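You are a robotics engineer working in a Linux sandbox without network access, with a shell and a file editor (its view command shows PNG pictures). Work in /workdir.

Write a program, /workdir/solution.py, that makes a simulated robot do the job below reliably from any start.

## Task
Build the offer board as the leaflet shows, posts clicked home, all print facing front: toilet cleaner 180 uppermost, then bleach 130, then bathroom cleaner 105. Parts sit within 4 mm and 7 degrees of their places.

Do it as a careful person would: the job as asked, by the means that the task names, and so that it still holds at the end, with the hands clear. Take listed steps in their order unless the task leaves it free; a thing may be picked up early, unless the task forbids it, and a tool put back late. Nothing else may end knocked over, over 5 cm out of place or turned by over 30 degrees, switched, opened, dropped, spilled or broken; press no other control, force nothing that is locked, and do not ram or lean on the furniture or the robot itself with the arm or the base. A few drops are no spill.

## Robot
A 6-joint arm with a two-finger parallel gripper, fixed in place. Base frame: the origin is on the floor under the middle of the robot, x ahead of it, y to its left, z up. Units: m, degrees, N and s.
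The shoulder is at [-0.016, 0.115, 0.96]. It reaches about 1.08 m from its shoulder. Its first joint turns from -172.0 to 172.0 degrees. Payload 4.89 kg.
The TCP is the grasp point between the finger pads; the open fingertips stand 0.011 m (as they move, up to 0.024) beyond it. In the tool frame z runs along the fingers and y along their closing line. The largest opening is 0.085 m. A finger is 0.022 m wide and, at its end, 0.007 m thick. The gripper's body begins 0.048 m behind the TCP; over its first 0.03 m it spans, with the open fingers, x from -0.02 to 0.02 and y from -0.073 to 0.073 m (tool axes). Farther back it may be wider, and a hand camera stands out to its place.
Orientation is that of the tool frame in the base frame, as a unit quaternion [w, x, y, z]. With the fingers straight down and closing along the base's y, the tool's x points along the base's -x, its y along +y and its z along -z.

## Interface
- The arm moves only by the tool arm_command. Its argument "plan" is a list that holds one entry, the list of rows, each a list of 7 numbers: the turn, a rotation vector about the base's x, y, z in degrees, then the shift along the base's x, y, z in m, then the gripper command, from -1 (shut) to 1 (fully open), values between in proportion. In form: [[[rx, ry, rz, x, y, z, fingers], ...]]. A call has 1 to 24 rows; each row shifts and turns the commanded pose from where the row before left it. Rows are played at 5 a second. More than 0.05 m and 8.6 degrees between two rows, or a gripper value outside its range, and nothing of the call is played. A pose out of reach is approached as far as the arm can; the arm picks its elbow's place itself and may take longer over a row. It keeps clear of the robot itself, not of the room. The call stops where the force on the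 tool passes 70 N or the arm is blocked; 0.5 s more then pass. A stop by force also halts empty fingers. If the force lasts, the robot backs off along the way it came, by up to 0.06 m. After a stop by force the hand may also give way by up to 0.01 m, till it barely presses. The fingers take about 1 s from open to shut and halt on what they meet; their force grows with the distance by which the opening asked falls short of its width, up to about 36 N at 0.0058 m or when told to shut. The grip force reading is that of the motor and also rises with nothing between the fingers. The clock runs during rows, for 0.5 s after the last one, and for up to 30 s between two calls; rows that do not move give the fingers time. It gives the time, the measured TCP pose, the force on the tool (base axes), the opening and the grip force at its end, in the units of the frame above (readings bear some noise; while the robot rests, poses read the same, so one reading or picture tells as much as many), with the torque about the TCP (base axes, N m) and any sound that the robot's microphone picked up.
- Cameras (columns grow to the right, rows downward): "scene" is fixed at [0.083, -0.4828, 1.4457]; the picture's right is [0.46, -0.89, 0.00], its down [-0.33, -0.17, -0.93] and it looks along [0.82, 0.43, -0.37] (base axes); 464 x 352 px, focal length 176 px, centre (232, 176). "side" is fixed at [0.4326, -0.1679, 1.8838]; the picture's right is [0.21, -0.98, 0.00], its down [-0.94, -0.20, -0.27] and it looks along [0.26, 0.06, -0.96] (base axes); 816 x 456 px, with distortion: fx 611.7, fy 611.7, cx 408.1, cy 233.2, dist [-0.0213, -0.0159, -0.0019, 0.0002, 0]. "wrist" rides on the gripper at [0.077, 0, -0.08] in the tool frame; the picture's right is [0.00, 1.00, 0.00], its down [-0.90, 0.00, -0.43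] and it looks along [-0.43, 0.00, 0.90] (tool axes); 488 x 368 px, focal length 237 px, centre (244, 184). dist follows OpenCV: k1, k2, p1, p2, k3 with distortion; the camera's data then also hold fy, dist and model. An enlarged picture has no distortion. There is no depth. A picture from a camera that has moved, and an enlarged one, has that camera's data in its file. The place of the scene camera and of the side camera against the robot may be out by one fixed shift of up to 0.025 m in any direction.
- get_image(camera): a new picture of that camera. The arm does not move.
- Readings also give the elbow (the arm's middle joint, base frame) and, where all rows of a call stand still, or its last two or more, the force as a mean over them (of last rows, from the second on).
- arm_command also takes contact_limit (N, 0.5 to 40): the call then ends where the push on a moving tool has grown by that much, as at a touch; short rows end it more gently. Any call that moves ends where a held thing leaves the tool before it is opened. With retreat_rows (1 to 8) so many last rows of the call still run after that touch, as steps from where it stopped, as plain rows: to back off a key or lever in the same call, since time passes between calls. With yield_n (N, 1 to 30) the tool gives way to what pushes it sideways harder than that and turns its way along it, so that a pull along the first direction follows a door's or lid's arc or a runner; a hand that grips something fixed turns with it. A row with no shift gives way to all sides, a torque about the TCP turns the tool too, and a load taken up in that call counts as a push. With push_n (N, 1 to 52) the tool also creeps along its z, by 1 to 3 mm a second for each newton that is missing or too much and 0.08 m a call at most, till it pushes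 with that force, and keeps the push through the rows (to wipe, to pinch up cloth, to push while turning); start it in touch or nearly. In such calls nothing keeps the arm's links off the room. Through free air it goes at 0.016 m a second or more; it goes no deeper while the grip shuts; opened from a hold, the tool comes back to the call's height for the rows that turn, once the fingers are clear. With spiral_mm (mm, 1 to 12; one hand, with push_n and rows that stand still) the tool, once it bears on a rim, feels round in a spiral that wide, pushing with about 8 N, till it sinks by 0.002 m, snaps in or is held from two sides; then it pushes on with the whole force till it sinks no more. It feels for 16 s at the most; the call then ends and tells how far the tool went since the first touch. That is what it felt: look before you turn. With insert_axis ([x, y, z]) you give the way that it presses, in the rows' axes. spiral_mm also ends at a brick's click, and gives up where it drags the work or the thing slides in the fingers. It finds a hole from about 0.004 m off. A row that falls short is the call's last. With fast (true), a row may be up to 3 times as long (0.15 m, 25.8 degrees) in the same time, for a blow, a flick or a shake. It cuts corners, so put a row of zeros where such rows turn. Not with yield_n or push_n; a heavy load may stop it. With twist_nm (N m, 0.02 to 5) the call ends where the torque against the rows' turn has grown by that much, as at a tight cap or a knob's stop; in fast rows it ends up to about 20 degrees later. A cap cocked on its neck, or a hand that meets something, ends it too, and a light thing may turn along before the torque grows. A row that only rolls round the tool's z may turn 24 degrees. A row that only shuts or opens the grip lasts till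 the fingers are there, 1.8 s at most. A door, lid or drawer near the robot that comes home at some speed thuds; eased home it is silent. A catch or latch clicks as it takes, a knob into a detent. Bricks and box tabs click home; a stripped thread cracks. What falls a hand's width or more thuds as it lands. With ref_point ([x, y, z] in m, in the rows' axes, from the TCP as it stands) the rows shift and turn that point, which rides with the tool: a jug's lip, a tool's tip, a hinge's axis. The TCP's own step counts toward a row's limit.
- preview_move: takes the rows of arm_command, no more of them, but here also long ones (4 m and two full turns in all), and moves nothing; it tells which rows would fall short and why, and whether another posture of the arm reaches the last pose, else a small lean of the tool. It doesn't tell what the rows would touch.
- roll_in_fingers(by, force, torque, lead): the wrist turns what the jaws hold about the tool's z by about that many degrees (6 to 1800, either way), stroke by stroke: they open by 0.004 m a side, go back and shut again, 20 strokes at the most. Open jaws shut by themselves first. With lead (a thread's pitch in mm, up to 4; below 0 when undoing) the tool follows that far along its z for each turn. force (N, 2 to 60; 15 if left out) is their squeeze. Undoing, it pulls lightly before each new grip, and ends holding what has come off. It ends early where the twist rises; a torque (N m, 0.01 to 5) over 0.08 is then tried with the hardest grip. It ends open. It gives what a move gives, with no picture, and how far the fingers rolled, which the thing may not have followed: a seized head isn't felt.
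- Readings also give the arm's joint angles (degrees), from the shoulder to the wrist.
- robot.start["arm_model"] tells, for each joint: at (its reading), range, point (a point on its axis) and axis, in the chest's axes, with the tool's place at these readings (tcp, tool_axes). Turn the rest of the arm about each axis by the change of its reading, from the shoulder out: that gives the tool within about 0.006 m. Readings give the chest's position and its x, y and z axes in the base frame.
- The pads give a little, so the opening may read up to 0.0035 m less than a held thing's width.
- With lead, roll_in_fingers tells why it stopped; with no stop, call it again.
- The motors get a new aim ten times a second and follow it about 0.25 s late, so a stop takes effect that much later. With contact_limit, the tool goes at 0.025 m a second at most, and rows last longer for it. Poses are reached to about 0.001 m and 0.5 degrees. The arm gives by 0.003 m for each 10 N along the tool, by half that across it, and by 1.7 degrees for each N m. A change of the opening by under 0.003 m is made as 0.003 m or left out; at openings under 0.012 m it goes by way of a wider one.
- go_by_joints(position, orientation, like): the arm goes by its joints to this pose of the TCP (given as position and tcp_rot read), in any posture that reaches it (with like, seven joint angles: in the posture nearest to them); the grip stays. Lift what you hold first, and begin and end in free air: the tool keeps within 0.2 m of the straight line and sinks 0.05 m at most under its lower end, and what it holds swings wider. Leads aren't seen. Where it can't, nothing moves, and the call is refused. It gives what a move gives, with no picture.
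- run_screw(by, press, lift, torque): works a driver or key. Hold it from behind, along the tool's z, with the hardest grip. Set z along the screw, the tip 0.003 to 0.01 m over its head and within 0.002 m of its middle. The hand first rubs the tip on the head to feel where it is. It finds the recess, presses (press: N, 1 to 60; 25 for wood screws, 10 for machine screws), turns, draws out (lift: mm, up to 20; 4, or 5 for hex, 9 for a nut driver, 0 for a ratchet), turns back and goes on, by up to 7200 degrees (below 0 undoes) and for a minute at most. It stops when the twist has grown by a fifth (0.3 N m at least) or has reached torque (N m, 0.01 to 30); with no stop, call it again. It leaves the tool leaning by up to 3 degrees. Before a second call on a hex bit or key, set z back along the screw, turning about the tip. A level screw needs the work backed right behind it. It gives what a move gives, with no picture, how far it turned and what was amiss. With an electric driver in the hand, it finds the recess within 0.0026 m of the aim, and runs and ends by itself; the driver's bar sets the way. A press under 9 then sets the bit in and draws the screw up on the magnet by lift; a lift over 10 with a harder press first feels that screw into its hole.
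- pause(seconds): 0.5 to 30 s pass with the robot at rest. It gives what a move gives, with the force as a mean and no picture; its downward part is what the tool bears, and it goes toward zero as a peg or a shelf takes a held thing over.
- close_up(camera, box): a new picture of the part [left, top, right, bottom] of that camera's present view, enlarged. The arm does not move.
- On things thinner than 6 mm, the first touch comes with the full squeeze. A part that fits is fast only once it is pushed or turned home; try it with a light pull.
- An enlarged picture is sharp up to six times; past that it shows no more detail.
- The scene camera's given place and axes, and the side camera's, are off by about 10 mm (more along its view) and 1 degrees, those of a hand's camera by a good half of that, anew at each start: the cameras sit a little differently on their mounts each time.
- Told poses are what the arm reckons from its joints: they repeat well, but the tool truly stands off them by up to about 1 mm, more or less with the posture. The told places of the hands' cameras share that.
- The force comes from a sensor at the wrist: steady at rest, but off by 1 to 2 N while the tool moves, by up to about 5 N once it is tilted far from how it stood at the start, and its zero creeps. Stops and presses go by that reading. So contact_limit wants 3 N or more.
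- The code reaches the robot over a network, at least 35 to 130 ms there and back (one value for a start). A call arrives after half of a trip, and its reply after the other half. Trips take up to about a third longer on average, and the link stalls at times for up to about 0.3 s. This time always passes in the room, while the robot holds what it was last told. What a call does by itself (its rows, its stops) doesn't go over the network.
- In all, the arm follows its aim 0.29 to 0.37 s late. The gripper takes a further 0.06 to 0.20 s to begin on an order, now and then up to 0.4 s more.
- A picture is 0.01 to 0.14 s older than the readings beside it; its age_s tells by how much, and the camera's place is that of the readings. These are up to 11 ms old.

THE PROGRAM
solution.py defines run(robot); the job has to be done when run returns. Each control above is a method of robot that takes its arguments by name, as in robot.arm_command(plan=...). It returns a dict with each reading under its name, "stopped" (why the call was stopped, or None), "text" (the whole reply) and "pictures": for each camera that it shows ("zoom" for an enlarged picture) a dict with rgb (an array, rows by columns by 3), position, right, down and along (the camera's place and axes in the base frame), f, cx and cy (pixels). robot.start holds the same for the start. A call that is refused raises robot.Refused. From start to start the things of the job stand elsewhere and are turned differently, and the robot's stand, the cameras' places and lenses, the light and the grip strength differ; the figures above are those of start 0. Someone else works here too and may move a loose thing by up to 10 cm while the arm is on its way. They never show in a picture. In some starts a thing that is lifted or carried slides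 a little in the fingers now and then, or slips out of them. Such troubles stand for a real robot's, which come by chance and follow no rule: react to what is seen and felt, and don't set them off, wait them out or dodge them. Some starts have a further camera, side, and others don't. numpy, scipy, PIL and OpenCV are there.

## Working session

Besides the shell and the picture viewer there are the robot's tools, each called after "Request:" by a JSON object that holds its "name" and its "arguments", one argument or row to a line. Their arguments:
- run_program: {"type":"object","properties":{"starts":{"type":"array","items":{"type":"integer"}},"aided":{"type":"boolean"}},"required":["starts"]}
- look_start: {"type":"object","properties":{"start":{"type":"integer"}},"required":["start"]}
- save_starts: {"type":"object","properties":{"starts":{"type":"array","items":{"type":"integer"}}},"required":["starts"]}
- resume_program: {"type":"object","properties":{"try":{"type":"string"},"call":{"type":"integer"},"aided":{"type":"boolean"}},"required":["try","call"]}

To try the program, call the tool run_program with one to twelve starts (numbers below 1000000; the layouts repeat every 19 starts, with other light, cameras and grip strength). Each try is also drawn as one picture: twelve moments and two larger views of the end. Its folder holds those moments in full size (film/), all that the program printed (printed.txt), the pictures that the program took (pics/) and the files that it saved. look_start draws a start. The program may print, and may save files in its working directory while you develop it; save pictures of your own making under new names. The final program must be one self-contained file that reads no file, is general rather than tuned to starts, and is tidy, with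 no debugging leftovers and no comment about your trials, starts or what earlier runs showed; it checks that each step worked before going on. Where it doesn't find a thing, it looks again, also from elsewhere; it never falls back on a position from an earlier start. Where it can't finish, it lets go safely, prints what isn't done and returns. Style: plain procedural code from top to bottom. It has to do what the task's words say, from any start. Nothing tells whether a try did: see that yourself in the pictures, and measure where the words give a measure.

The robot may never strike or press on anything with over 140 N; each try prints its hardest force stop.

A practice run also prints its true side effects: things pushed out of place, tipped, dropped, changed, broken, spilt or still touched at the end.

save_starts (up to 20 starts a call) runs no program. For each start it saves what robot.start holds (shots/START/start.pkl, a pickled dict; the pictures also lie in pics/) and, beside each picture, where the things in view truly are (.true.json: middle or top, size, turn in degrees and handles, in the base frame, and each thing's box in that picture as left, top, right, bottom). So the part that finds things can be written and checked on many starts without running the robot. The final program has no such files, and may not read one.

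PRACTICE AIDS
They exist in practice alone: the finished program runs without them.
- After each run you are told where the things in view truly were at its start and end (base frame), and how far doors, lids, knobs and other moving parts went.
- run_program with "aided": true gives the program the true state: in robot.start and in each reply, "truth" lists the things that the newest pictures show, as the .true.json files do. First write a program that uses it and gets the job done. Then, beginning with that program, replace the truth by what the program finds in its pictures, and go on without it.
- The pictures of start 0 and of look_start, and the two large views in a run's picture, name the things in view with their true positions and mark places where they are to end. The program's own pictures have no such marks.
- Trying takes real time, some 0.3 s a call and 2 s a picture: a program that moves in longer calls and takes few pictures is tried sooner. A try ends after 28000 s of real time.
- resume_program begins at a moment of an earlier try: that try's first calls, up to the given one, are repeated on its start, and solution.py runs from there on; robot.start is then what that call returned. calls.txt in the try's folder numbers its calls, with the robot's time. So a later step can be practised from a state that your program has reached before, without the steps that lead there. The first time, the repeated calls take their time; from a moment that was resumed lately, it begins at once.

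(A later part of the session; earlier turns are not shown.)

```bash
cd /workdir && cat src/55_survey* src/60_grip*
```

```text
# ---------------------------------------------------------------- surveying the table

# Views of the tray: the x and y of the point looked at, the heading, the slope and the distance.
SWEEP = [(-0.06, 0.29, 0, 10, 0.46), (-0.08, 0.29, 0, 36, 0.42), (-0.08, 0, 0, 36, 0.42), (-0.06, 0, 0, 10, 0.46),
         (-0.06, -0.29, 0, 10, 0.46), (-0.08, -0.27, 0, 36, 0.42)]
CROSS_SWEEP = [(-0.04, -0.4, -70, 25, 0.42), (0, -0.15, -80, 20, 0.45), (0.04, 0.1, -80, 20, 0.45),
               (0.04, -0.1, 80, 20, 0.45), (0, 0.15, 80, 20, 0.45), (-0.04, 0.4, 70, 25, 0.42),
               (-0.1, 0.42, 0, 20, 0.4), (-0.12, 0, 0, 20, 0.4), (-0.1, -0.42, 0, 20, 0.4)]
AROUND_BASE = [(0, 85, 15, 0.37), (0.111, 85, 12, 0.22), (-0.111, 0, 20, 0.22), (-0.111, -85, 12, 0.22),
               (0.111, -85, 12, 0.22), (0, -85, 15, 0.37)]
TRAY_SHAPE = shape(joined(TRAY, SHAPES["base"].boxes), box_edges(TRAY[:2]), SHAPES["base"].edges)


def fit_tray(view):
    """The best fit of the tray to the largest patch of wood in a view, or None."""
    red, blue, _ = colour_logs(view)
    warm = (red - blue > np.median(red - blue) + 0.3).astype(np.uint8)
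    warm = cv2.morphologyEx(cv2.morphologyEx(warm, cv2.MORPH_CLOSE, np.ones((5, 5))), cv2.MORPH_OPEN, np.ones((9, 9)))
    count, labels, stats, _ = cv2.connectedComponentsWithStats(warm)
    if count < 2:
        return None
    wood = labels == 1 + stats[1:, cv2.CC_STAT_AREA].argmax()
    job.cast = np.array([np.median(red[wood]), np.median(blue[wood])]) - WOOD
    seeds = []
    for level in np.arange(0.62, 0.92, 0.03):
        patch = on_level(view, np.argwhere(wood)[:, ::-1], level)[:, :2]
        (x, y), _, heading = cv2.minAreaRect(patch.astype(np.float32))
        seeds.append(shift(x, y, level) @ turn(z=(heading + 45) % 90 - 45) @ shift(0.04, 0, -TRAY_TOP))
    first = best_fit(TRAY_SHAPE, seeds, [view], (20, 25, 20, 0.5, 0.5, 3))
    return best_fit(TRAY_SHAPE, [first.pose @ shift(y=y) for y in np.arange(-7, 8) * 0.03], [view], (10, 20, 10, 0.5, 0.5, 1))


def levelled(pose):
    return shift(*pose[:3, 3]) @ turn(z=np.degrees(np.arctan2(-pose[0, 1], pose[1, 1])))


def find_tray():
    """Looks for the tray from high above: ahead first, then to the sides and farther out."""
    for pan, out in ((0, 0.42), (30, 0.42), (-30, 0.42), (0, 0.55)):
        travel(turn(z=pan) @ shift(out, 0, 1.25) @ turn(y=-15) @ DOWNWARD)
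        fit = fit_tray(snap())
        if fit and fit.support > 0.42:
            trace("tray", fit.pose, fit.support)
            job.tray = levelled(fit.pose)
            return
    raise Setback("the tray is not in sight")


def go_to_view(target, yaw, slope, span):
    """Takes the camera to a view of the target, a steeper or farther one if need be. False if there is none."""
    job.asked_opening = FULL_OPENING
    hand, things = carried_boxes(), obstacles()
    for far, tilt, offset in product((span, span + 0.1), (slope, 0.6 * slope), (min(slope, 20), 8, -6)):
        tool = viewpoint(target, yaw, tilt, far, offset)
        if clearance([tool], hand, things) > 0.025 and route(job.aim, tool, hand, things):
            travel(tool)
            return True
    return False


def sweep(stations, of_base=None):
    """Wide views of the tray and its surroundings. Enlarged ones of the base are added to of_base."""
    wide = []
    for x, y, yaw, slope, span in stations:
        if go_to_view(apply(job.tray, (x, y, 0)), yaw, slope, span):
            wide.append(snap(corners(placed(job.tray, box(-0.27, 0.16, y - 0.2, y + 0.2, -0.03, 0.02)))))
            if y < 0 and slope > 30:
                wide.append(snap(corners(placed(job.tray, TRAY[1:2])), 0.04))
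            if of_base is not None:
                of_base.append(snap(points_of(job.base, job.tray), 0.02))
    return wide


def measure_base(views):
    """Looks at the base from all round, which also tells how the camera sits on the hand."""
    job.base.pose = best_fit(job.base.shape, [job.tray], views, (6, 6, 6, 0.5, 0.5, 1)).pose
    for y, yaw, slope, span in AROUND_BASE:
        target = apply(job.base.pose, (0, y, 0))
        if go_to_view(target, yaw, slope, span):
            views.append(snap(target, 0.06) if y else snap(points_of(job.base, job.base.pose), 0.015))
    job.base.pose, support = calibrate(job.base.pose, views)
    trace("base", job.base.pose, inverse(job.told_mount) @ job.mount, support, len(views))
    if support < 0.45:
        raise Setback("the base does not show clearly")
    job.base.home = True


def survey():
    """Finds the tray, the base and the parts. Till then, the room that they may take up is avoided."""
    job.tray, job.unexplored = shift(0.8, 0, 0.77), box(-0.5, 0.5, -0.7, 0.7, -0.1, 0.2)
    find_tray()
    job.unexplored = joined(box(-0.26, 0.15, -0.55, 0.55, 0, 0.06), box(0.03, 0.09, -0.35, -0.2, 0, 0.21))
    of_base = []
    wide = sweep(SWEEP, of_base)
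    job.tray = levelled(best_fit(TRAY_SHAPE, [job.tray], wide, (10, 10, 10, 0.5, 0.5, 1)).pose)
    measure_base(of_base)
    job.tray = levelled(fit_shape(TRAY_SHAPE, shift(z=job.base.pose[2, 3] - job.tray[2, 3]) @ job.tray, wide,
                                  (5, 5, 0.3, 0.1, 0.1, 0.5)).pose)
    look_over(wide, job.tray[:3, 3], 1.0)
    for part in job.parts:
        if part.parent and part.pose is None:
            with suppress(Missing):
                locate(part)
    job.unexplored = joined()


# ---------------------------------------------------------------- keeping track of the parts

def expected_poses(part):
    known = [] if part.pose is None else [part.pose]
    fitted = [goal_of(part)] if part.parent and part.parent.home and part is job.wanted else []
    return known + free_holders(part) + fitted


def in_plain_sight(part, view):
    points = apply(part.pose, inner_points(part.shape))
    screens = joined(solids(part), placed(view.tool, hand_boxes(view.opening)[:-2]))
    return np.mean(in_picture(view, project(view, points)[0], 10) & ~hidden(eye_of(view), points, screens)) > 0.6


def look_over(views, near, reach):
    """Checks on the loose parts that the views show and looks for the missing ones."""
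    kinds = ["post", "star", "tile", "panel", "header", "cap"]
    for part in sorted((p for p in job.parts if not p.home), key=lambda p: (p is not job.wanted, kinds.index(p.kind))):
        if part.pose is not None and sum(in_plain_sight(part, view) for view in views) < 2:
            continue
        pose = find(part, views, near, reach, expected_poses(part), 0.38)
        if pose is not None:
            in_holder = any(distance(pose, seat) < 0.003 and angle(pose, seat) < 8 for seat in free_holders(part))
            part.pose, part.sure = pose, in_holder and (not part.digit or print_field(part, pose, views) is not None)
        elif part.pose is not None:
            lose(part, part.pose)
        trace("seen", part)


def examine(spot, radius, heading=0.0):
    """Views of a spot from three sides that the board does not block, the first along the heading."""
    views, board = [], part_boxes(job.base, *[part for part in job.parts if not part.home])
    span = max(0.22, 1.9 * radius)
    for yaw, slope in ((0, 33), (70, 30), (-70, 30), (35, 33), (-35, 33), (110, 25), (-110, 25), (0, 5)):
        yaw = (heading + yaw + 180) % 360 - 180
        eye = (viewpoint(spot, yaw, slope, span) @ job.mount)[:3, 3]
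        if len(views) < 3 and not hidden(eye, spot[None], board)[0] and go_to_view(spot, yaw, slope, span):
            views.append(snap(corners(placed(shift(*spot), box(-radius, radius, -radius, radius, 0, 0))), 0.01))
    return views


def inspect(part):
    """Measures a part from close by, with its print in view if it stands. It is lost if it does not show."""
    views = []
    for _ in range(2):
        middle, front = middle_of(part, part.pose), part.pose[:3, 0]
        faces_aside = part.kind in PRINT_FIELDS and abs(front[2]) < 0.7
        views += examine(middle, part.shape.size / 2 + 0.01, np.degrees(np.arctan2(front[1], front[0])) * faces_aside)
        pose = find(part, views, middle, 0.02 + part.shape.size / 4, [part.pose], 1.0)
        keep("inspect", part, views)
        if pose is None:
            lose(part, part.pose)
            trace("inspected", part)
            return
        part.pose, part.sure = pose, True
        trace("inspected", part)
        if not part.digit or abs(pose[2, 0]) > 0.7 or print_field(part, pose, views) is not None:
            return


def locate(part):
    """Finds where a part is: where it was last seen, else round that spot, else all over the table."""
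    if part.pose is not None:
        inspect(part)
    for stations in (None, SWEEP, CROSS_SWEEP):
        if part.sure or stations is None and part.last_seen is None:
            continue
        if stations is None:
            near, reach = np.r_[part.last_seen[:2], level_at(part.last_seen) + 0.01], 0.2
            views = examine(near, 0.17)
        else:
            near, reach, views = job.tray[:3, 3], 1.0, sweep(stations)
        keep("search", part, views)
        look_over(views, near, reach)
        for _ in range(3):
            if part.pose is not None and not part.sure:
                inspect(part)
                if not part.sure:
                    job.refuted.append(part.last_seen)
                    part.pose = find(part, views, near, reach, [], 1.0)
    job.refuted = []
    if not part.sure:
        raise Missing("it is nowhere to be seen")


# ---------------------------------------------------------------- choosing a grip and a place

X, Y, Z = np.eye(3)
STANDOFF, HOVER, LIFT = 0.06, 0.03, 0.035

# Where the pads can pinch each kind of part: the point, the closing line, the width and a cost.
GRIP_SITES = {
    "post": [((0, 0, z), axis, width, cost + extra) for z, cost in ((0.19, 0), (0.15, 0.1), (0.11, 0.2), (0.07, 1))
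             for axis, width, extra in ((Y, 0.024, 0), (X, 0.016, 0.2))],
    "panel": [((0, side * y, 0.032), X, 0.004, cost) for side in (1, -1)
              for y, cost in ((0.018, 0), (0.03, 0.3), (0.046, 1), (0.065, 2))]
    + [((-0.0265, y, 0.005), Z, 0.01, 2 + 10 * y) for y in (0.025, 0.05, 0.0)],
    "tile": [((0, 0, z), X, 0.004, cost) for z, cost in ((0.03, 0), (0.034, 0.3), (0.015, 2))]
    + [((0, 0, z), Y, 0.026, cost) for z, cost in ((0.03, 2), (0.022, 2.1), (0.01, 2.5))] + [((0, 0, 0.02), Z, 0.04, 3)],
    "header": [((0, y, 0.027), X, 0.004, 0) for y in (0.034, -0.034)]
    + [((0, 0, z), Y, 0.032, 1) for z in (0.0495, 0.055)] + [((0, y, 0.02), Z, 0.04, 3) for y in (0.034, -0.034)],
    "cap": [((0, 0, z) + along * np.cross(Z, axis), axis, width, cost + extra + 60 * abs(along))
            for axis, width, cost in ((Y, 0.032, 0), (X, 0.024, 0.1)) for z, extra in ((0.011, 0), (0.017, 0.8))
            for along in (0, 0.008, -0.008)] + [((0, 0, 0.008), Z, 0.016, 2)],
    "star": [((0, 0, 0.054), X, 0.004, 0)] + [((0, 0, 0.044), apply(turn(x=a), Y), 0.058, 1) for a in (15, -15)]
    + [((0, 0, 0.044), apply(turn(x=a), Y), 0.058, 2) for a in (45, -45)],
}
LEANS = sorted({*range(-30, 31, 5), *range(-180, 180, 15)})
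# The ways in which a part may be laid down between two grips.
LAYS = {"post": [turn(y=90)], "panel": [turn()], "header": [turn(y=83), turn(y=-83)],
        "tile": [turn(y=90), turn(y=-90)], "cap": [turn(), turn(y=90), turn(x=90), turn(x=180)],
        "star": [turn(y=90), turn(y=-90)]}


@cache
def all_grips(kind):
    """The ways to hold a kind of part, cheapest first. Each has the tool's pose in the part's axes."""
    grips = []
    for (point, axis, width, cost), side, lean in product(GRIP_SITES[kind], (1, -1), LEANS):
        straight = X if axis[2] > 0.99 else np.cross(axis, X) if abs(axis[0]) < 0.5 else -Z
        frame = shift(*point)
        frame[:3, :3] = np.c_[np.cross(side * axis, straight), side * axis, straight]
        tool = frame @ turn(y=lean) @ shift(z=0.007 - fingertip(width))
        if gap(placed(tool, hand_boxes(width + 0.005)), SHAPES[kind].boxes) > 0.0015:
            foot = apply(inverse(tool @ job.mount), np.zeros(3))
            unseen = not -0.7 < foot[1] / max(foot[2], 0.01) < 0.3
            grips.append(SimpleNamespace(tool=tool, point=np.array(point), width=width,
                                         cost=cost + min(abs(lean), 90) / 60 + 0.5 * unseen))
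    return sorted(grips, key=lambda grip: grip.cost)


def off_the_floor(part, grip):
    """The grip raised till its shut pads clear the floor; None if they would then miss the part."""
    pads = corners(placed(part.pose @ grip.tool, hand_boxes(grip.width)[:2])).reshape(-1, 3)
    rise = max((level_at(pads) + 0.0006 - pads[:, 2]).max(), 0)
    point = apply(part.pose, grip.point)
    if pads[:, 2].reshape(2, -1).min(1).max() + rise > point[2] - 0.0008 and rise > 0:
        return None
    overhang = np.linalg.norm((middle_of(part, part.pose) - point)[:2])
    return SimpleNamespace(tool=inverse(part.pose) @ shift(z=rise) @ part.pose @ grip.tool, width=grip.width,
                           cost=grip.cost + 50 * rise + 10 * overhang)


def crowding(tools, opening, things):
    """A cost for how near the robot comes to things at these tool poses; infinite if it can't go."""
    hand = hand_boxes(opening)
    fingers = joined(*[placed(tool, hand[:6]) for tool in tools])
    closest = gap(fingers, things)
    if closest < 0.0003:
        return np.inf
    body = clearance(tools, hand[6:], things)
    if body < 0.003:
        return np.inf
    beside = gap(placed(shift(z=0.005), fingers), things)
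    return 100 * max(0.012 - body, 0) + 200 * max(0.004 - beside, 0) + 300 * max(0.002 - closest, 0)


def picking_cost(part, grip, things):
    """The cost of taking the part with the grip, and the best opening for it."""
    tool = part.pose @ grip.tool
    if tool[2, 2] > 0.05 or joints_for(shift(z=LIFT + 0.015) @ tool) is None:
        return np.inf, 0.0
    way = [tool @ shift(z=-back) for back in (0.0, 0.02, 0.04, STANDOFF)]
    options = []
    for play_room, cost in ((0.012, 0), (0.008, 0.1), (0.005, 0.4), (0.003, 1)):
        opening = min(grip.width + 2 * play_room, FULL_OPENING)
        if gap(placed(grip.tool, hand_boxes(opening)), part.shape.boxes) > 0.002:
            options.append((cost + crowding(way, opening, things), opening))
            if options[-1][0] < 0.2:
                break
    return min(options, default=(np.inf, 0.0))


def new_place(parent, seat, entry, cost, final=False):
    """A seat in the parent's axes, or else in the base frame."""
    return SimpleNamespace(parent=parent, seat=seat, entry=entry, cost=cost, final=final)


def pose_of(place):
    return place.parent.pose @ place.seat if place.parent else place.seat


def seats_of(part):
    """Posts and caps have no front, so they go in either way round."""
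    return [part.seat, part.seat @ turn(z=180)] if part.kind in ("post", "cap") else [part.seat]


def final_places(part):
    return [new_place(part.parent, seat, part.entry, 0, True) for seat in seats_of(part)]


def open_places(part):
    """Free places on the tray in front of the base, the roomiest for each way of lying there."""
    things, places = joined(placed(job.tray, TRAY[1:]), part_boxes(part)), []
    spots = np.array([(x, y, 0) for x in (-0.16, -0.13, -0.1) for y in np.arange(-0.12, 0.38, 0.025)])
    for lay, yaw in product(LAYS[part.kind], range(0, 360, 45)):
        rotation = (job.tray @ turn(z=yaw) @ lay)[:3, :3]
        options = []
        for pose in laid_down(part.shape, with_middles(part.shape, rotation, apply(job.tray, spots))):
            room = gap(placed(pose, part.shape.boxes), things, 0.06)
            reach = apply(inverse(job.tray), points_of(part, pose))
            if room > 0.01 and reach[:, 0].min() > -0.195 and reach[:, 1].max() < 0.4 and reach[:, 2].min() < TRAY_TOP + 0.002:
                cost = 2 + 3 * (lay[2, 2] < 0.5) + 30 * (0.06 - room) + abs(reach[:, 1].mean())
                options.append(new_place(None, pose, 0.0, cost))
        places += sorted(options, key=lambda place: place.cost)[:2]
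    return places


def edge_places(panel):
    """Places at the table's front edge where a panel, held by its ledge, tips onto its foot when let go."""
    things, places = joined(placed(job.tray, TRAY[1:]), part_boxes(panel)), []
    for (x, z, cost), y in product(((-0.181, TRAY_TOP, 3), (-0.218, TABLE_TOP, 6)), np.arange(-0.45, 0.46, 0.05)):
        upright = job.tray @ shift(x, y, z)
        tilted = upright @ shift(x=0.002) @ turn(y=27) @ shift(x=-0.002)
        room = min(gap(placed(pose, panel.shape.boxes), things) for pose in (upright, tilted))
        if room > 0.008 and (z == TABLE_TOP or abs(y) < 0.33):
            places.append(new_place(None, tilted, 0.0, cost + 50 * (0.03 - room) + abs(y - 0.25)))
    return places


def standing_places(part):
    """Places where the part ends up standing: the holders, its own seat turned round, the table's edge."""
    places = []
    for seat, yaw in product(free_holders(part), (0, 180)):
        half_x, half_y, depth = HOLDER_SLOTS[part.kind]
        slot = shape(box(-half_x, half_x, -half_y, half_y, -0.002, 0), level_outline(half_x, half_y, depth))
        holder = SimpleNamespace(shape=slot, pose=seat)
        places.append(new_place(holder, turn(z=yaw), depth, yaw / 360 + distance(seat, job.tool)))
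    if part.kind in ("header", "star") and part is job.wanted:
        places.append(new_place(part.parent, part.seat @ turn(z=180), part.entry, 1.5))
    if part.kind == "panel":
        places += edge_places(part)
    return [place for place in places if part is job.held or distance(pose_of(place), part.pose) > 0.01]


def release_opening(grip):
    return grip.width + (0.003 if grip.width < 0.005 else 0.005)


def placing_cost(place, grip, things):
    """The cost of lowering a part to the place with this grip, and of leaving it there."""
    tool, rise = pose_of(place) @ grip.tool, place.entry + HOVER
    if tool[2, 2] > 0.05:
        return np.inf
    way = [shift(z=z) @ tool for z in np.linspace(0, rise, 2 + int(rise / 0.04))] + [drawn_back(tool, STANDOFF)]
    camera_at_the_back = 0.3 * max(tool[0, 0], 0)
    return place.cost + camera_at_the_back + crowding(way, release_opening(grip), things)


def best_move(part, places, things, whim=0.0, helps=lambda place: True):
    """The cheapest way to take the part to one of the places that help, or None. Whim varies the choice."""
    best, places = None, sorted(places, key=lambda place: place.cost)
    for grip in all_grips(part.kind) if places else []:
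        if best and grip.cost + places[0].cost >= best.cost:
            break
        grip = off_the_floor(part, grip) if (part.pose @ grip.tool)[2, 2] < 0.05 else None
        if grip is None:
            continue
        picking, opening = picking_cost(part, grip, things)
        picking += grip.cost + whim * job.random.random()
        for place in places:
            bound = best.cost if best else np.inf
            cost = picking + placing_cost(place, grip, things) if picking + place.cost < bound else np.inf
            if cost < bound and helps(place):
                best = SimpleNamespace(grip=grip, opening=opening, place=place, cost=cost)
    return best


def next_move(part, whim):
    """The move to the part's seat if there is one, else one that leads there by a new grip, else any."""
    things, final, standing, lying = obstacles(part), final_places(part), standing_places(part), open_places(part)
    verdicts = {id(place): True for place in standing}

    def helps(place):
        if id(place) not in verdicts:
            there = SimpleNamespace(kind=part.kind, shape=part.shape, pose=pose_of(place))
            verdicts[id(place)] = any(best_move(there, onward, things) for onward in (final, standing))
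        return verdicts[id(place)]

    return (best_move(part, final, things, whim) or best_move(part, standing + lying, things, whim, helps)
            or best_move(part, lying, things, whim + 2))
```

```bash
cd /workdir && cat src/70_handle* src/80_main*
```

```text
# ---------------------------------------------------------------- taking and fitting one part

# Sideways offsets (mm) that are tried in turn when a part does not go in.
SEARCH = [(0, 0), (0, 0), (1.4, 0), (-1.4, 0), (0, 1.8), (0, -1.8), (2.8, 0), (-2.8, 0), (1.4, 1.8), (-1.4, -1.8)]
FROM_ABOVE = [turn()] + [turn(x=lean) @ turn(z=yaw) for lean in (0, -15, -30) for yaw in (90, -90)]
FROM_THE_FRONT = [turn(y=-pitch) for pitch in (40, 35, 30, 25)]


def confirm_before_grip(part):
    """Corrects the part's pose by a look from just over it; it must not have been moved."""
    view = snap(points_of(part, part.pose), 0.025)
    inks = [unexplained(part, view)]
    fit = rated_fit(part, part.pose, [view], inks, (2, 2, 0.5, 0.3, 0.3, 1.5))
    other = rated_fit(part, part.pose, [view], inks, (12, 12, 0.5, 0.3, 0.3, 4))
    trace("before grip", fit.support, fit.contrast, fit.score, inverse(part.pose) @ fit.pose, "other", other.score, inverse(part.pose) @ other.pose)
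    keep("before", part, [view])
    moved = distance(other.pose, fit.pose) > 0.003 and other.score > 1.25 * fit.score + 1
    if not fit.good or moved or distance(fit.pose, part.pose) > 0.005:
        raise Setback("it is no longer where it was")
    part.pose = resting(part, fit.pose)


def fit_in_hand(view, depths=np.arange(0, 0.025, 0.003), benefit=0.1):
    """A fit of the held part, and whether it has slid down by one of the depths or turned in the fingers."""
    part, pose, things = job.held, view.tool @ job.in_hand, solids()
    pivot = view.tool @ shift(z=fingertip(job.opening) - 0.007)
    firm = fit_shape(part.shape, pose, [view], (0.6, 0.6, 0.8, 0.4, 0.7, 0.4), things, pivot)
    seeds = [shift(z=-sunk) @ pivot @ turn(y=swung) @ inverse(pivot) @ pose
             for sunk, swung in product(depths, (0, 4, -4, 9, -9))]
    fits = [fit_shape(part.shape, seed, [view], (0.7, 0.6, 1.2, 0.4, 1.8, 0.4), things, pivot) for seed in seeds]
    slid = max(fits, key=lambda fit: fit.support * min(fit.weight / max(firm.weight, 1), 1) ** 0.5
               - 0.01 * angle(fit.pose, pose))
    best = slid if slid.support > firm.support + benefit else firm
    trace("in hand", firm.support, firm.evidence, inverse(pose) @ firm.pose, "SLID" if best is slid else "", slid.support, slid.evidence, inverse(pose) @ slid.pose)
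    keep("hand", part, [view])
    if best.support < 0.3:
        raise Setback("it does not show in the fingers as expected")
    return best, best is slid


def measure_in_hand(view, *options):
    """Corrects how the held part sits in the fingers. True if it has slid."""
    fit, slid = fit_in_hand(view, *options)
    job.in_hand = inverse(view.tool) @ fit.pose
    return slid


def pick(part, move):
    """Takes the part and lifts it. If it is not in the fingers as planned, it is put back."""
    grip, job.move, job.asked_opening = move.grip, move, move.opening
    travel(part.pose @ grip.tool @ shift(z=-STANDOFF))
    confirm_before_grip(part)
    tool = part.pose @ grip.tool
    feel_to(tool @ inverse(job.tool) @ job.aim, 6)
    set_fingers(0.0)
    trace("gripped", job.opening, job.force, inverse(tool) @ job.tool)
    if not max(grip.width - 0.004, 0.002) < job.opening < grip.width + 0.003:
        set_fingers(move.opening)
        raise Setback("the fingers did not close on it as expected")
    job.in_hand = shift(*(inverse(job.tool) @ tool)[:3, 3] * (1, 0, 1)) @ inverse(grip.tool)
    job.held, part.clicked, taken_at = part, False, job.aim
    get_clear(LIFT)
    if part.kind in ("panel", "header"):
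        try:
            fit_in_hand(snap(points_of(part, job.tool @ job.in_hand), 0.02))
        except Setback:
            play(line(job.aim, taken_at, 0.005), contact_limit=4)
            let_go()
            raise


def measure_parent(parent, view):
    """Corrects the pose of what the held part goes into."""
    blockers = joined(solids(parent), placed(view.tool @ job.in_hand, job.held.shape.boxes))
    fit = fit_shape(parent.shape, parent.pose, [view], (1, 1, 0.3, 0.15, 0.15, 0.3), blockers)
    trace("parent", fit.support, fit.evidence, inverse(parent.pose) @ fit.pose)
    if fit.support > 0.4:
        move_part(parent, fit.pose)


def settle(pose):
    """Brings the held part to the pose, from a little above, again till its foot is right."""
    target = pose @ inverse(job.in_hand)
    if angle(job.tool, target) > 0.45:
        aim = target @ inverse(job.tool) @ job.aim
    else:
        aim = shift(*(pose - job.tool @ job.in_hand)[:3, 3]) @ job.aim
    for _ in range(4):
        above = shift(z=0.005) @ aim
        if not play(line(job.aim, above, 0.005) + line(above, aim, 0.003), rest=2, contact_limit=5):
            return
        miss = (pose - job.tool @ job.in_hand)[:3, 3]
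        trace("settle", miss * 1000, turn_between(job.tool, target))
        if np.linalg.norm(miss[:2]) < 0.0005:
            return
        aim = shift(*0.8 * miss) @ aim


def height_over(goal):
    return (job.tool @ job.in_hand)[2, 3] - goal[2, 3]


def press(force, free, till_click=False):
    """Pushes down in short steps, giving way sideways. True at that force, False if the hand sinks instead."""
    start = job.tool[2, 3]
    for _ in range(18):
        load = job.force - free
        if load[2] > force or (till_click and job.clicked):
            return True
        if start - job.tool[2, 3] > 0.004:
            break
        aside = np.clip(0.00012 * load[:2] * (np.abs(load[:2]) > 2), -0.001, 0.001)
        play([shift(*aside, -0.002) @ job.aim], rest=2)
        trace("press", (job.tool[2, 3] - start) * 1000, job.force - free)
    return False


def ease_off():
    """Takes the push off without lifting the hand."""
    play(line(job.aim, shift(z=max(job.tool[2, 3] - job.aim[2, 3], 0)) @ job.aim, 0.004), rest=2)


def lower(goal, near_enough):
    """Lowers the held part till it bears. True if it got near enough to the goal's height."""
    free = job.force
    for _ in range(6):
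        play(line(job.aim, shift(z=-height_over(goal) - 0.004) @ job.aim, 0.004), contact_limit=4)
        stopped_at = height_over(goal)
        trace("down", inverse(goal) @ job.tool @ job.in_hand, job.force - free)
        bears = press(2.5 if stopped_at < near_enough else 8, free)
        if height_over(goal) < (near_enough if bears else -0.002) or height_over(goal) > stopped_at - 0.001:
            break
    ease_off()
    return height_over(goal) < near_enough


def let_go():
    """Opens the fingers a little and draws them back."""
    part, job.held = job.held, None
    part.pose, part.sure = job.tool @ job.in_hand, False
    set_fingers(release_opening(job.move.grip))
    feel_to(drawn_back(job.aim, STANDOFF), 8)


def held_view(place):
    mouth = apply(pose_of(place), place.entry * UP)
    return snap(np.r_[points_of(job.held, job.tool @ job.in_hand), [mouth]], 0.02)


def beside(goal, x, y, z):
    """The pose moved along its own level axes and upward."""
    heading = turn(z=np.degrees(np.arctan2(goal[1, 0], goal[0, 0])))
    return shift(*apply(heading, (x, y, z))) @ goal


def feel_rim(place):
    """Stands the held part on the rim of its seat, which tells how low it hangs in the fingers."""
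    rim = beside(pose_of(place), -0.005, 0, place.entry)
    feel_to(shift(z=0.022 - height_over(rim)) @ job.aim, 25)
    settle(shift(z=0.022) @ rim)
    lower(rim, 0.03)
    trace("rim", height_over(rim) * 1000)
    job.in_hand = inverse(job.tool) @ shift(z=-height_over(rim)) @ job.tool @ job.in_hand
    measure_in_hand(held_view(place), (-0.002, 0, 0.002), 0.06)


def put(part, place):
    """Carries the held part over the place, lines it up, lowers it in and lets go."""
    travel(shift(z=place.entry + HOVER) @ pose_of(place) @ inverse(job.in_hand))
    view = held_view(place)
    doubtful = measure_in_hand(view)
    if place.parent:
        measure_parent(place.parent, view)
    goal, near_enough = pose_of(place), np.clip(place.entry - 0.0025, 0.0045, 0.006) if place.entry else 0.02
    for x, y in np.array(SEARCH) / 1000:
        if doubtful and 0 < place.entry < 0.02:
            feel_rim(place)
        settle(beside(goal, x, y, place.entry + 0.004))
        if lower(goal, near_enough):
            break
        doubtful = True
        if not 0 < place.entry < 0.02:
            measure_in_hand(held_view(place))
    else:
        raise Setback("it does not go in")
    trace("seated", inverse(goal) @ job.tool @ job.in_hand)
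    let_go()


def touching(point, way, turns):
    """The roomiest tool pose, turned in one of these ways, at which the shut fingers touch the point."""
    tools = []
    for axes in (levelled(job.base.pose) @ one @ DOWNWARD for one in turns):
        pads = corners(placed(axes, hand_boxes(0)[:2])).reshape(-1, 3)
        foremost = pads[pads @ way > (pads @ way).max() - 0.0005].mean(0)
        tools.append(shift(*(point - foremost)) @ axes)
    return max(tools, key=lambda tool: min(clearance([tool, shift(*-HOVER * way) @ tool], hand_boxes(0)[4:], obstacles()), 0.012))


def push_home(part):
    """Pushes a part down its guides with the shut fingers, a post till it clicks."""
    job.asked_opening, job.clicked = 0.0, False
    tool = touching(apply(part.pose, corners(part.shape.boxes)[..., 2].max() * UP), -UP, FROM_ABOVE)
    job.in_hand = inverse(tool) @ part.pose
    travel(shift(z=0.025) @ tool)
    play([], rest=2)
    free = job.force
    lower(goal_of(part), 0.003)
    if part.kind == "post":
        press(58, free, till_click=True)
        part.clicked = job.clicked or height_over(goal_of(part)) < 0.0005
    part.pose, part.sure = shift(z=(job.tool @ job.in_hand - part.pose)[2, 3]) @ part.pose, False
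    trace("pushed", job.clicked, height_over(goal_of(part)) * 1000)
    play(line(job.aim, shift(z=0.04) @ job.tool, 0.008), rest=1)


def confirm_after_release(part):
    """Measures the part by a look from where the hand has drawn back to."""
    view = snap(points_of(part, part.pose), 0.015)
    lean = 3 if part.kind in ("tile", "star") else 0.5
    fit = rated_fit(part, part.pose, [view], [unexplained(part, view)], (0.7, 1.2, 1, 0.5, lean, 0.7), part.pose)
    trace("left", fit.support, fit.contrast, inverse(goal_of(part)) @ fit.pose)
    keep("left", part, [view])
    if fit.good or fit.support > 0.6:
        part.pose, part.sure = fit.pose, True


def misfit(part):
    """How far the part is from its seat: sideways and upward (m), and turned (degrees)."""
    goal = min((part.parent.pose @ seat for seat in seats_of(part)), key=lambda goal: angle(goal, part.pose))
    off = middle_of(part, part.pose) - middle_of(part, goal) if part.kind == "star" else (part.pose - goal)[:3, 3]
    return np.linalg.norm(off[:2]), off[2], angle(goal, part.pose)


def is_seated(part):
    aside, high, turned = misfit(part)
    near = aside < 0.0033 and abs(high) < 0.0028 and turned < (12 if part.digit else 5)
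    return near and (part.clicked or part.kind != "post")


def is_stuck_in_guides(part):
    aside, high, turned = misfit(part)
    return aside < 0.006 and turned < 12 and high < part.entry - 0.003 and (high > 0.002 or part.kind == "post")


def confirm_print(part):
    """Reads the front of a seated part, and turns its pose round if the print says so."""
    if part.kind in PRINT_FIELDS and go_to_view(middle_of(part, part.pose), 0, 50, 0.22):
        views = [snap(points_of(part, part.pose))]
        trace("print", print_score(part, part.pose, views), lettering(print_field(part, part.pose, views)))
        keep("print", part, views)
        part.pose = right_way_round(part, part.pose, views, [])
        if shows_other_digit(part, part.pose, views):
            raise Setback("it shows another digit")


# ---------------------------------------------------------------- the job

ATTEMPTS = 12


def set_down(part):
    """Frees the hand of a part: at a halfway place if one serves, else on what is right below."""
    try:
        get_clear(0.01)
        grip = SimpleNamespace(tool=inverse(job.in_hand), width=job.move.grip.width)
        places = open_places(part) + (standing_places(part) if job.move.place.final else [])
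        costs = [placing_cost(place, grip, obstacles()) for place in places]
        if min(costs, default=np.inf) < np.inf:
            put(part, places[np.argmin(costs)])
    except Setback as setback:
        print(f"{part.name}: {setback}")
    if job.held:
        play(line(job.aim, shift(z=job.tray[2, 3] + TRAY_TOP - job.aim[2, 3]) @ job.aim, 0.005), contact_limit=4)
        let_go()


def recover():
    """Brings the hand, empty, into free air after a setback."""
    job.aim = job.tool
    try:
        if job.held:
            set_down(job.held)
        get_clear(0.0)
    except Setback as setback:
        print(f"While drawing back: {setback}")


def carry(part, move):
    trace("move", part, move.cost, move.grip.tool, "to", "final" if move.place.final else inverse(job.tray) @ pose_of(move.place))
    pick(part, move)
    put(part, move.place)


def swap_with_twin(part):
    """Lets an equal loose part stand in for this one, if there is any."""
    twins = [other for other in known_parts(part) if not other.home and other.parent
             and (other.kind, other.colour, other.digit) == (part.kind, part.colour, part.digit)]
    for twin in twins[:1]:
        part.pose, part.sure, twin.pose, twin.sure = twin.pose, twin.sure, part.pose, part.sure
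    return bool(twins)


def advance(part, whim):
    """One step that brings a located part nearer to its seat."""
    if is_stuck_in_guides(part):
        push_home(part)
        confirm_after_release(part)
        return
    move = next_move(part, whim)
    if move is None:
        if not swap_with_twin(part):
            raise Setback("there is no way to take hold of it")
        return
    carry(part, move)
    if move.place.final:
        confirm_after_release(part)


def fit_part(part):
    """Brings one part to its seat, starting again after each setback. False if that fails."""
    job.wanted, setbacks = part, []
    for _ in range(ATTEMPTS):
        trace("=====", part)
        try:
            if not part.sure:
                locate(part)
            if is_seated(part):
                confirm_print(part)
            if is_seated(part):
                goal = goal_of(part)
                part.pose, part.home = goal @ shift(y=(inverse(goal) @ part.pose)[1, 3] * (part.kind == "panel")), True
                return True
            advance(part, 0.5 * len(setbacks))
        except Setback as setback:
            print(f"{part.name}: {setback}")
            part.sure = False
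            setbacks.append(setback)
            recover()
            if sum(isinstance(setback, Missing) for setback in setbacks) > 1:
                break
    return False


def clear_the_back():
    """Brings caps to the front that the finished board would put out of the hand's reach."""
    board = joined(*[placed(goal_of(p), p.shape.boxes) for p in job.parts if p.parent and p.kind != "cap"])
    for cap in [part for part in job.parts if part.kind == "cap"]:
        for attempt in range(4):
            try:
                locate(cap)
                places = open_places(cap)
                later = best_move(cap, places, joined(obstacles(cap), board))
                now = best_move(cap, places, obstacles(cap), 0.5 * attempt)
                if now and (not later or later.cost > now.cost + 2):
                    carry(cap, now)
                break
            except Setback as setback:
                print(f"{cap.name}: {setback}")
                cap.sure = False
                recover()


def prepare(robot):
    job.robot, job.held, job.wanted, job.clicked, job.refuted = robot, None, None, False, []
    note(robot.start)
    job.aim, job.asked_opening = job.tool, FULL_OPENING
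    picture = robot.start["pictures"]["wrist"]
    job.mount = job.told_mount = inverse(job.tool) @ camera_pose(picture)
    job.lens = as_view(picture)
    list_parts()


def build():
    """Fits the parts in their order and rights what leans; all that has come loose is fitted again."""
    kit = [part for part in job.parts if part.parent]
    for _ in range(5):
        for part in kit:
            checkpoint() if not part.home else None
            if not part.home and not fit_part(part):
                return
        checkpoint()
        stand_up("tile")
        untouched = stand_up("star")
        for star in fitted("star"):
            star.home = is_seated(star)
        if untouched and all(part.home and not leans(part) for part in kit):
            return


def run(robot):
    prepare(robot)
    try:
        survey()
        clear_the_back()
        build()
        go_to_view(apply(job.base.pose, (0, 0, 0.12)), 0, 55, 0.38)
    except Exception as error:  # Whatever went wrong, nothing may stay in the hand.
        print(f"Stopped: {error!r}")
        trace(_tb.format_exc())
        with suppress(robot.Refused):
            recover()
    faults = [f"{part.name} is not in place" for part in job.parts if part.parent and not part.home]
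    faults += [f"{part.name} leans" for part in job.parts if part.parent and leans(part)]
    print("Not done: " + ", ".join(faults) if faults else "The offer board is built.")
```

```bash
cd /workdir && cat src/75_fig* && cat dev.py && cat off.py && cat build.sh ed.py lg.sh
```

```text
# ---------------------------------------------------------------- standing the figures and the star upright
# They can lean in their slots by more than is allowed, and jolts to the board make them do so.

LEAN_FORWARD, LEAN_BACK = -4.7, 5.0


def fitted(kind):
    return [part for part in job.parts if part.kind == kind and part.home]


def lean_of(part):
    """How far the part leans back, in degrees."""
    return np.degrees(np.arcsin(part.pose[:3, 2] @ job.base.pose[:3, 0]))


def leans(part):
    return part.home and not LEAN_FORWARD < lean_of(part) < LEAN_BACK


def measure_standing(parts):
    """Finds how parts stand in their slots, by slanting views from both sides."""
    seats, views = [goal_of(part) for part in parts], [[] for _ in parts]
    for yaw in (40, -40) if parts else ():
        if go_to_view(np.mean([middle_of(part, seat) for part, seat in zip(parts, seats)], 0), yaw, 60, 0.25):
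            for part, seat, pictures in zip(parts, seats, views):
                pictures.append(snap(points_of(part, seat)))
    for part, seat, pictures in zip(parts, seats, views):
        fits = [fit_shape(part.shape, seat @ turn(y=lean), pictures, (0.7, 1, 0.7, 0.3, 2, 0.5), solids(part), seat)
                for lean in (-8, -4, 0, 4, 7)]
        fit = max(fits, key=lambda fit: fit.support)
        keep("figure", part, pictures) if part is parts[-1] else None
        if fit.support > 0.35:
            part.pose = fit.pose
        else:
            lose(part, part.pose)
        trace("figure", fit.support, part)


def creep_to(tool):
    """Takes the hand the last millimetres to a pose, slowly and without overshooting."""
    for _ in range(6):
        miss = (tool - job.tool)[:3, 3]
        if np.linalg.norm(miss[:2]) < 0.0004:
            return
        play(line(job.aim, shift(*0.75 * miss) @ job.aim, 0.0004), rest=1)


def tip_back(part, lean):
    """Pushes against the front of a part with the shut fingers, till it leans back this far."""
    job.asked_opening, back = 0.0, job.base.pose[:3, 0]
    hinge = levelled(job.base.pose)
    hinge[:3, 3] = apply(part.pose, part.entry / 2 * UP)
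    spot = apply(hinge @ turn(y=lean), (-0.0026, 0, part.shape.middle[2] + 0.0085))
    tool = touching(spot, back, FROM_THE_FRONT)
    travel(shift(*-HOVER * back) @ tool)
    feel_to(shift(*-0.009 * back) @ tool, 5)
    creep_to(tool)
    trace("tipped", part.name, lean, (job.tool - tool)[:3, 3] * 1000)
    play(line(job.aim, shift(*-0.004 * back) @ job.aim, 0.0005))
    feel_to(shift(*-HOVER * back) @ tool, 10)


def room_beside(figure):
    """The side of a figure (1 is left) with more room for a finger, and how much is to spare there."""
    rooms = {1: 0.004, -1: 0.004}
    for other in fitted("tile"):
        aside = apply(inverse(figure.pose), other.pose[:3, 3])[1]
        if other.parent is figure.parent and 0 < abs(aside) < 0.045 and other is not figure:
            rooms[np.sign(aside)] = min(abs(aside) - 0.033, 0.0039)
    return max(rooms.items(), key=lambda room: room[1])


def drag_forward(figure):
    """Puts a finger against the side of a figure that leans back, and draws it forward."""
    job.asked_opening, (back, left) = 0.04, job.base.pose[:3, :2].T
    side, room = room_beside(figure)
    midway = apply(figure.pose, (0.0022, side * (0.02 + room / 2 + job.asked_opening / 2), 0.024))
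    tool = touching(midway, back, FROM_THE_FRONT[:3]) @ shift(z=fingertip(0) - fingertip(job.asked_opening))
    travel(shift(*-HOVER * back) @ tool)
    feel_to(shift(*-0.008 * back) @ tool, 5)
    for aside in (0, 0.0008, -0.0008):
        creep_to(shift(*(aside * left - 0.007 * back)) @ tool)
        free = job.force
        if play(line(job.aim, shift(*0.0075 * back) @ job.aim, 0.001), rest=1, contact_limit=3):
            if (job.force - free) @ back > -1.5:
                against = shift(*-side * (room / 2 + 0.003) * left) @ job.aim
                drawn = shift(*(-side * 0.001 * left - 0.012 * back)) @ against
                play(line(job.aim, against, 0.001) + [against] + line(against, drawn, 0.003), rest=1)
                break
        trace("blocked", figure.name, job.force - free)
    trace("dragged", figure.name, side, room * 1000)
    feel_to(shift(*-HOVER * back) @ tool, 10)


def stand_up(kind):
    """Rights the parts of a kind that lean too far. True if all stood well to begin with."""
    aims = {part.name: 1.3 for part in fitted(kind)}
    measure_standing(fitted(kind))
    for turn_number in range(12):
        # A finger beside a figure can upset its neighbours, so that comes first, from the middle out.
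        leaning = sorted(filter(leans, fitted(kind)), key=lambda part: (lean_of(part) < 0, part.seat[1, 3] != SLOT_Y[1]))
        if not leaning:
            return turn_number == 0
        tipped = [part for part in leaning if lean_of(part) < 0]
        for part in leaning:
            try:
                if lean_of(part) < 0:
                    tip_back(part, aims[part.name])
                elif part.digit:
                    drag_forward(part)
                else:
                    part.home = False
            except Setback as setback:
                print(f"{part.name}: {setback}")
                recover()
        measure_standing(fitted(kind))
        for part in filter(leans, tipped):
            aims[part.name] = np.clip(aims[part.name] - np.sign(lean_of(part)), -0.7, 4.3)
    return False




# ---- development hooks
import pickle as _pk, time as _tm, copy as _cp, traceback as _tb
np.set_printoptions(suppress=True, linewidth=200, precision=2)
RESUME=None
_T={}; _t0=_tm.time(); _log=open('log.txt','a'); _truth={}
def fmt(T): return f"{(T[:3,3]*1000).round(1)}{turn_between(np.eye(4),T).round(1)}"
def _true(p):
    key={'panel':p.colour,'tile':{'0':'zero','1':'one','2':'two','3':'three','4':'four','5':'five','7':'seven','8':'eight'}.get(p.digit),'post':'sign post'}.get(p.kind,p.kind)
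    c=middle_of(p,p.pose); ts=[t for t in _truth.get('now',[]) if key in t['name']]
    if not ts: return ''
    t=min(ts,key=lambda t:np.linalg.norm(c-t['centre']))
    return f" err{((c-t['centre'])*1000).round(0)} tilt {np.degrees(np.arccos(np.clip(p.pose[2,2],-1,1))):.0f}/{t.get('tilt')}"
def trace(*a):
    out=[]
    for x in a:
        if isinstance(x,np.ndarray): out.append(fmt(x) if x.shape==(4,4) else str(x.round(1)))
        elif isinstance(x,float): out.append(f"{x:.3g}")
        elif isinstance(x,SimpleNamespace): out.append(x.name+(' LOST' if x.pose is None else ' '+fmt(inverse(job.tray)@x.pose)+(' sure' if x.sure else '')+_true(x)))
        else: out.append(str(x).replace("'",""))
    _log.write(f"[{job.calls}] "+' '.join(out)+'\n'); _log.flush()
_print=print
def print(*a): trace('!!!!!',*a); _print(f'[{job.calls}]',*a)
def _state(): return {k:v for k,v in vars(job).items() if k not in ('robot','lens')}
def keep(tag,part,views):
    vs=[_cp.copy(v) for v in views]
    for v in vs: del v.image
    _pk.dump(dict(views=vs,job=_state(),part=part,truth=_truth.get('now')),open(f'k{job.calls:04d}_{tag}.pkl','wb'))
class _Count:
    def __init__(s,r): s.r=r; s.start=r.start; s.Refused=r.Refused
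    def __getattr__(s,n):
        def f(**k):
            job.calls+=1
            t=_tm.time(); r=getattr(s.r,n)(**k)
            _T[n]=round(_T.get(n,0)+_tm.time()-t,1); _T['all']=round(_tm.time()-_t0)
            if r.get('truth'):
                tr=r['truth']; _truth['now']=tr['things'] if isinstance(tr,dict) and 'things' in tr else tr
            h=r['text'].partition('heard:')[2].split('\n')[0]
            if h: trace('heard',h)
            if r.get('stopped') and 'contact_limit' not in k: trace('STOPPED',r['stopped'])
            return r
        return f
def checkpoint(): _pk.dump(dict(_state(),lens=job.lens),open(f'ck{job.calls:04d}.pkl','wb'))
_run=run
def run(robot):
    job.calls=0
    try:
        if RESUME and robot.start['t']>0:
            vars(job).update(_pk.load(open('/workdir/runs/'+RESUME,'rb'))); job.robot=_Count(robot)
            if 'tcp_rot' in robot.start: note(robot.start)
            for p in job.parts: p.shape=SHAPES[p.kind]
            build()
        else: _run(_Count(robot))
        job.robot.get_image(camera='wrist')
        for p in job.parts:
            if p.pose is not None and p.parent: trace('end',p)
    except Exception: print(_tb.format_exc()[-900:])
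    trace(_T); _print(_T)


# ---- practice only: drop carried parts on purpose, to exercise the recovery
DROPS=None
_dropped={}; _given_up=set(); _travel=travel; _fit_part=fit_part
def travel(goal):
    p=job.held
    if DROPS and p is not None and job.move.place.final and p.name not in _dropped:
        if not hasattr(job,'rng'): job.rng=np.random.default_rng(int(abs(job.mount[0,3]*1e9))%100000)
        _dropped[p.name]=job.rng.random()<DROPS.get(p.kind,0)
        path=route(job.aim,goal,carried_boxes(),obstacles()) if _dropped[p.name] else None
        if path:
            k=int(job.rng.integers(0,min(len(path),22)))
            f0=-1.0; f1=2*(job.opening+0.02)/FULL_OPENING-1
            tools=[job.aim]+path[:k+2]
            rows=[[*turn_between(a,b).tolist(),*(b[:3,3]-a[:3,3]).tolist(),f0 if i<k else f1] for i,(a,b) in enumerate(zip(tools,tools[1:]))]
            job.held=None
            note(job.robot.arm_command(plan=[rows])); job.aim=job.tool; job.asked_opening=job.opening
            set_fingers(job.move.grip.width+0.02)
            lose(p,job.tool@job.in_hand); trace('DROPPED at',k,'of',len(path),(apply(inverse(job.tray),p.last_seen)*1000))
            raise Setback('forced drop')
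    _travel(goal)
def fit_part(part):
    if part.name in _given_up: return True
    ok=_fit_part(part)
    if not ok and DROPS and part.kind in('tile','cap','star'):
        trace('!!!!! GIVEN UP',part); _given_up.add(part.name); return True
    return ok
_stand_up=stand_up
def stand_up(kind): return True if DROPS else _stand_up(kind)
import glob,pickle,time,sys,json
exec(''.join(open(f).read() for f in sorted(glob.glob('/workdir/src/[0-8]*.py'))))
np.set_printoptions(suppress=True,linewidth=170,precision=4)
def fmt(T): return f"{(T[:3,3]*1000).round(1)}{turn_between(np.eye(4),T).round(1)}"
VERBOSE=[False]
def trace(*a):
    if VERBOSE[0]: print(*[fmt(x) if isinstance(x,np.ndarray) and x.shape==(4,4) else f'{x:.3g}' if isinstance(x,float) else (x.name+(' LOST' if x.pose is None else fmt(inverse(job.tray)@x.pose))) if isinstance(x,SimpleNamespace) else x for x in a])
def keep(*a): pass
def overlay(view,items,k=1,blockers=joined()):
    im=cv2.resize(view.rgb[:,:,::-1],None,fx=k,fy=k,interpolation=cv2.INTER_CUBIC)
    for model,T in items:
        pts,_,_=edge_points(model,T,view,blockers)
        for u in project(view,apply(T,pts))[0]: cv2.circle(im,tuple(map(int,((u+.5)*k-.5)*16)),14,(255,0,255),-1,cv2.LINE_AA,4)
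    return im
def sheet(ims,cols,f='/workdir/view/a.png'):
    while len(ims)%cols: ims=ims+[ims[0]*0]
    cv2.imwrite(f,np.vstack([np.hstack(ims[i:i+cols]) for i in range(0,len(ims),cols)]))
def truth(s):
    out={}
    for f in glob.glob(f'/workdir/shots/{s%19}/pics/*.true.json'):
        for t in json.load(open(f))['things']: out[(t['name'],tuple(t['centre']))]=t
    return list(out.values())
def load(s):
    d=pickle.load(open(glob.glob(f'/workdir/runs/02[12]_start{s}/data.pkl')[0],'rb'))
    for v in d['wide']+d['views']: v.image=np.sqrt(v.rgb.astype(np.float32)*255)
    vars(job).update(d['job']); job.held=job.wanted=None; job.refuted=[]; job.unexplored=joined(); list_parts(); job.base.pose=d['B']; job.base.home=True
    return d
def kept(pattern):
    d=pickle.load(open(sorted(glob.glob('/workdir/runs/'+pattern))[0],'rb')); vars(job).update(d['job'])
    for v in d['views']: v.image=np.sqrt(v.rgb.astype(np.float32)*255)
    for p in job.parts: p.shape=SHAPES[p.kind]
    return d['part'],d['views'],d['truth']
STARTS=[41,42,45,47,49,50,51,53,54,39,44,56]
#!/bin/bash
cd /workdir && cat src/*.py dev.py > solution.py && python -m py_compile solution.py && echo built
def sub(f,a,b,n=1):
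    f=f if '/' in f or f.endswith('.py') else [x for x in __import__('glob').glob('/workdir/src/'+f+'*')][0]
    s=open(f).read(); assert a in s,(f,a); open(f,'w').write(s.replace(a,b,n))
def between(f,a,b,new):
    f=[x for x in __import__('glob').glob('/workdir/src/'+f+'*')][0]
    s=open(f).read(); i=s.index(a); j=s.index(b,i) if b else len(s); open(f,'w').write(s[:i]+new+s[j:])
#!/bin/bash
# brief log: lg.sh RUNDIR [extra regex]
grep -E "!!!!!|=====|SLID|heard|STOPPED|LOST|arm_command${2:+|$2}" /workdir/runs/$1/log.txt | cut -c1-200
```

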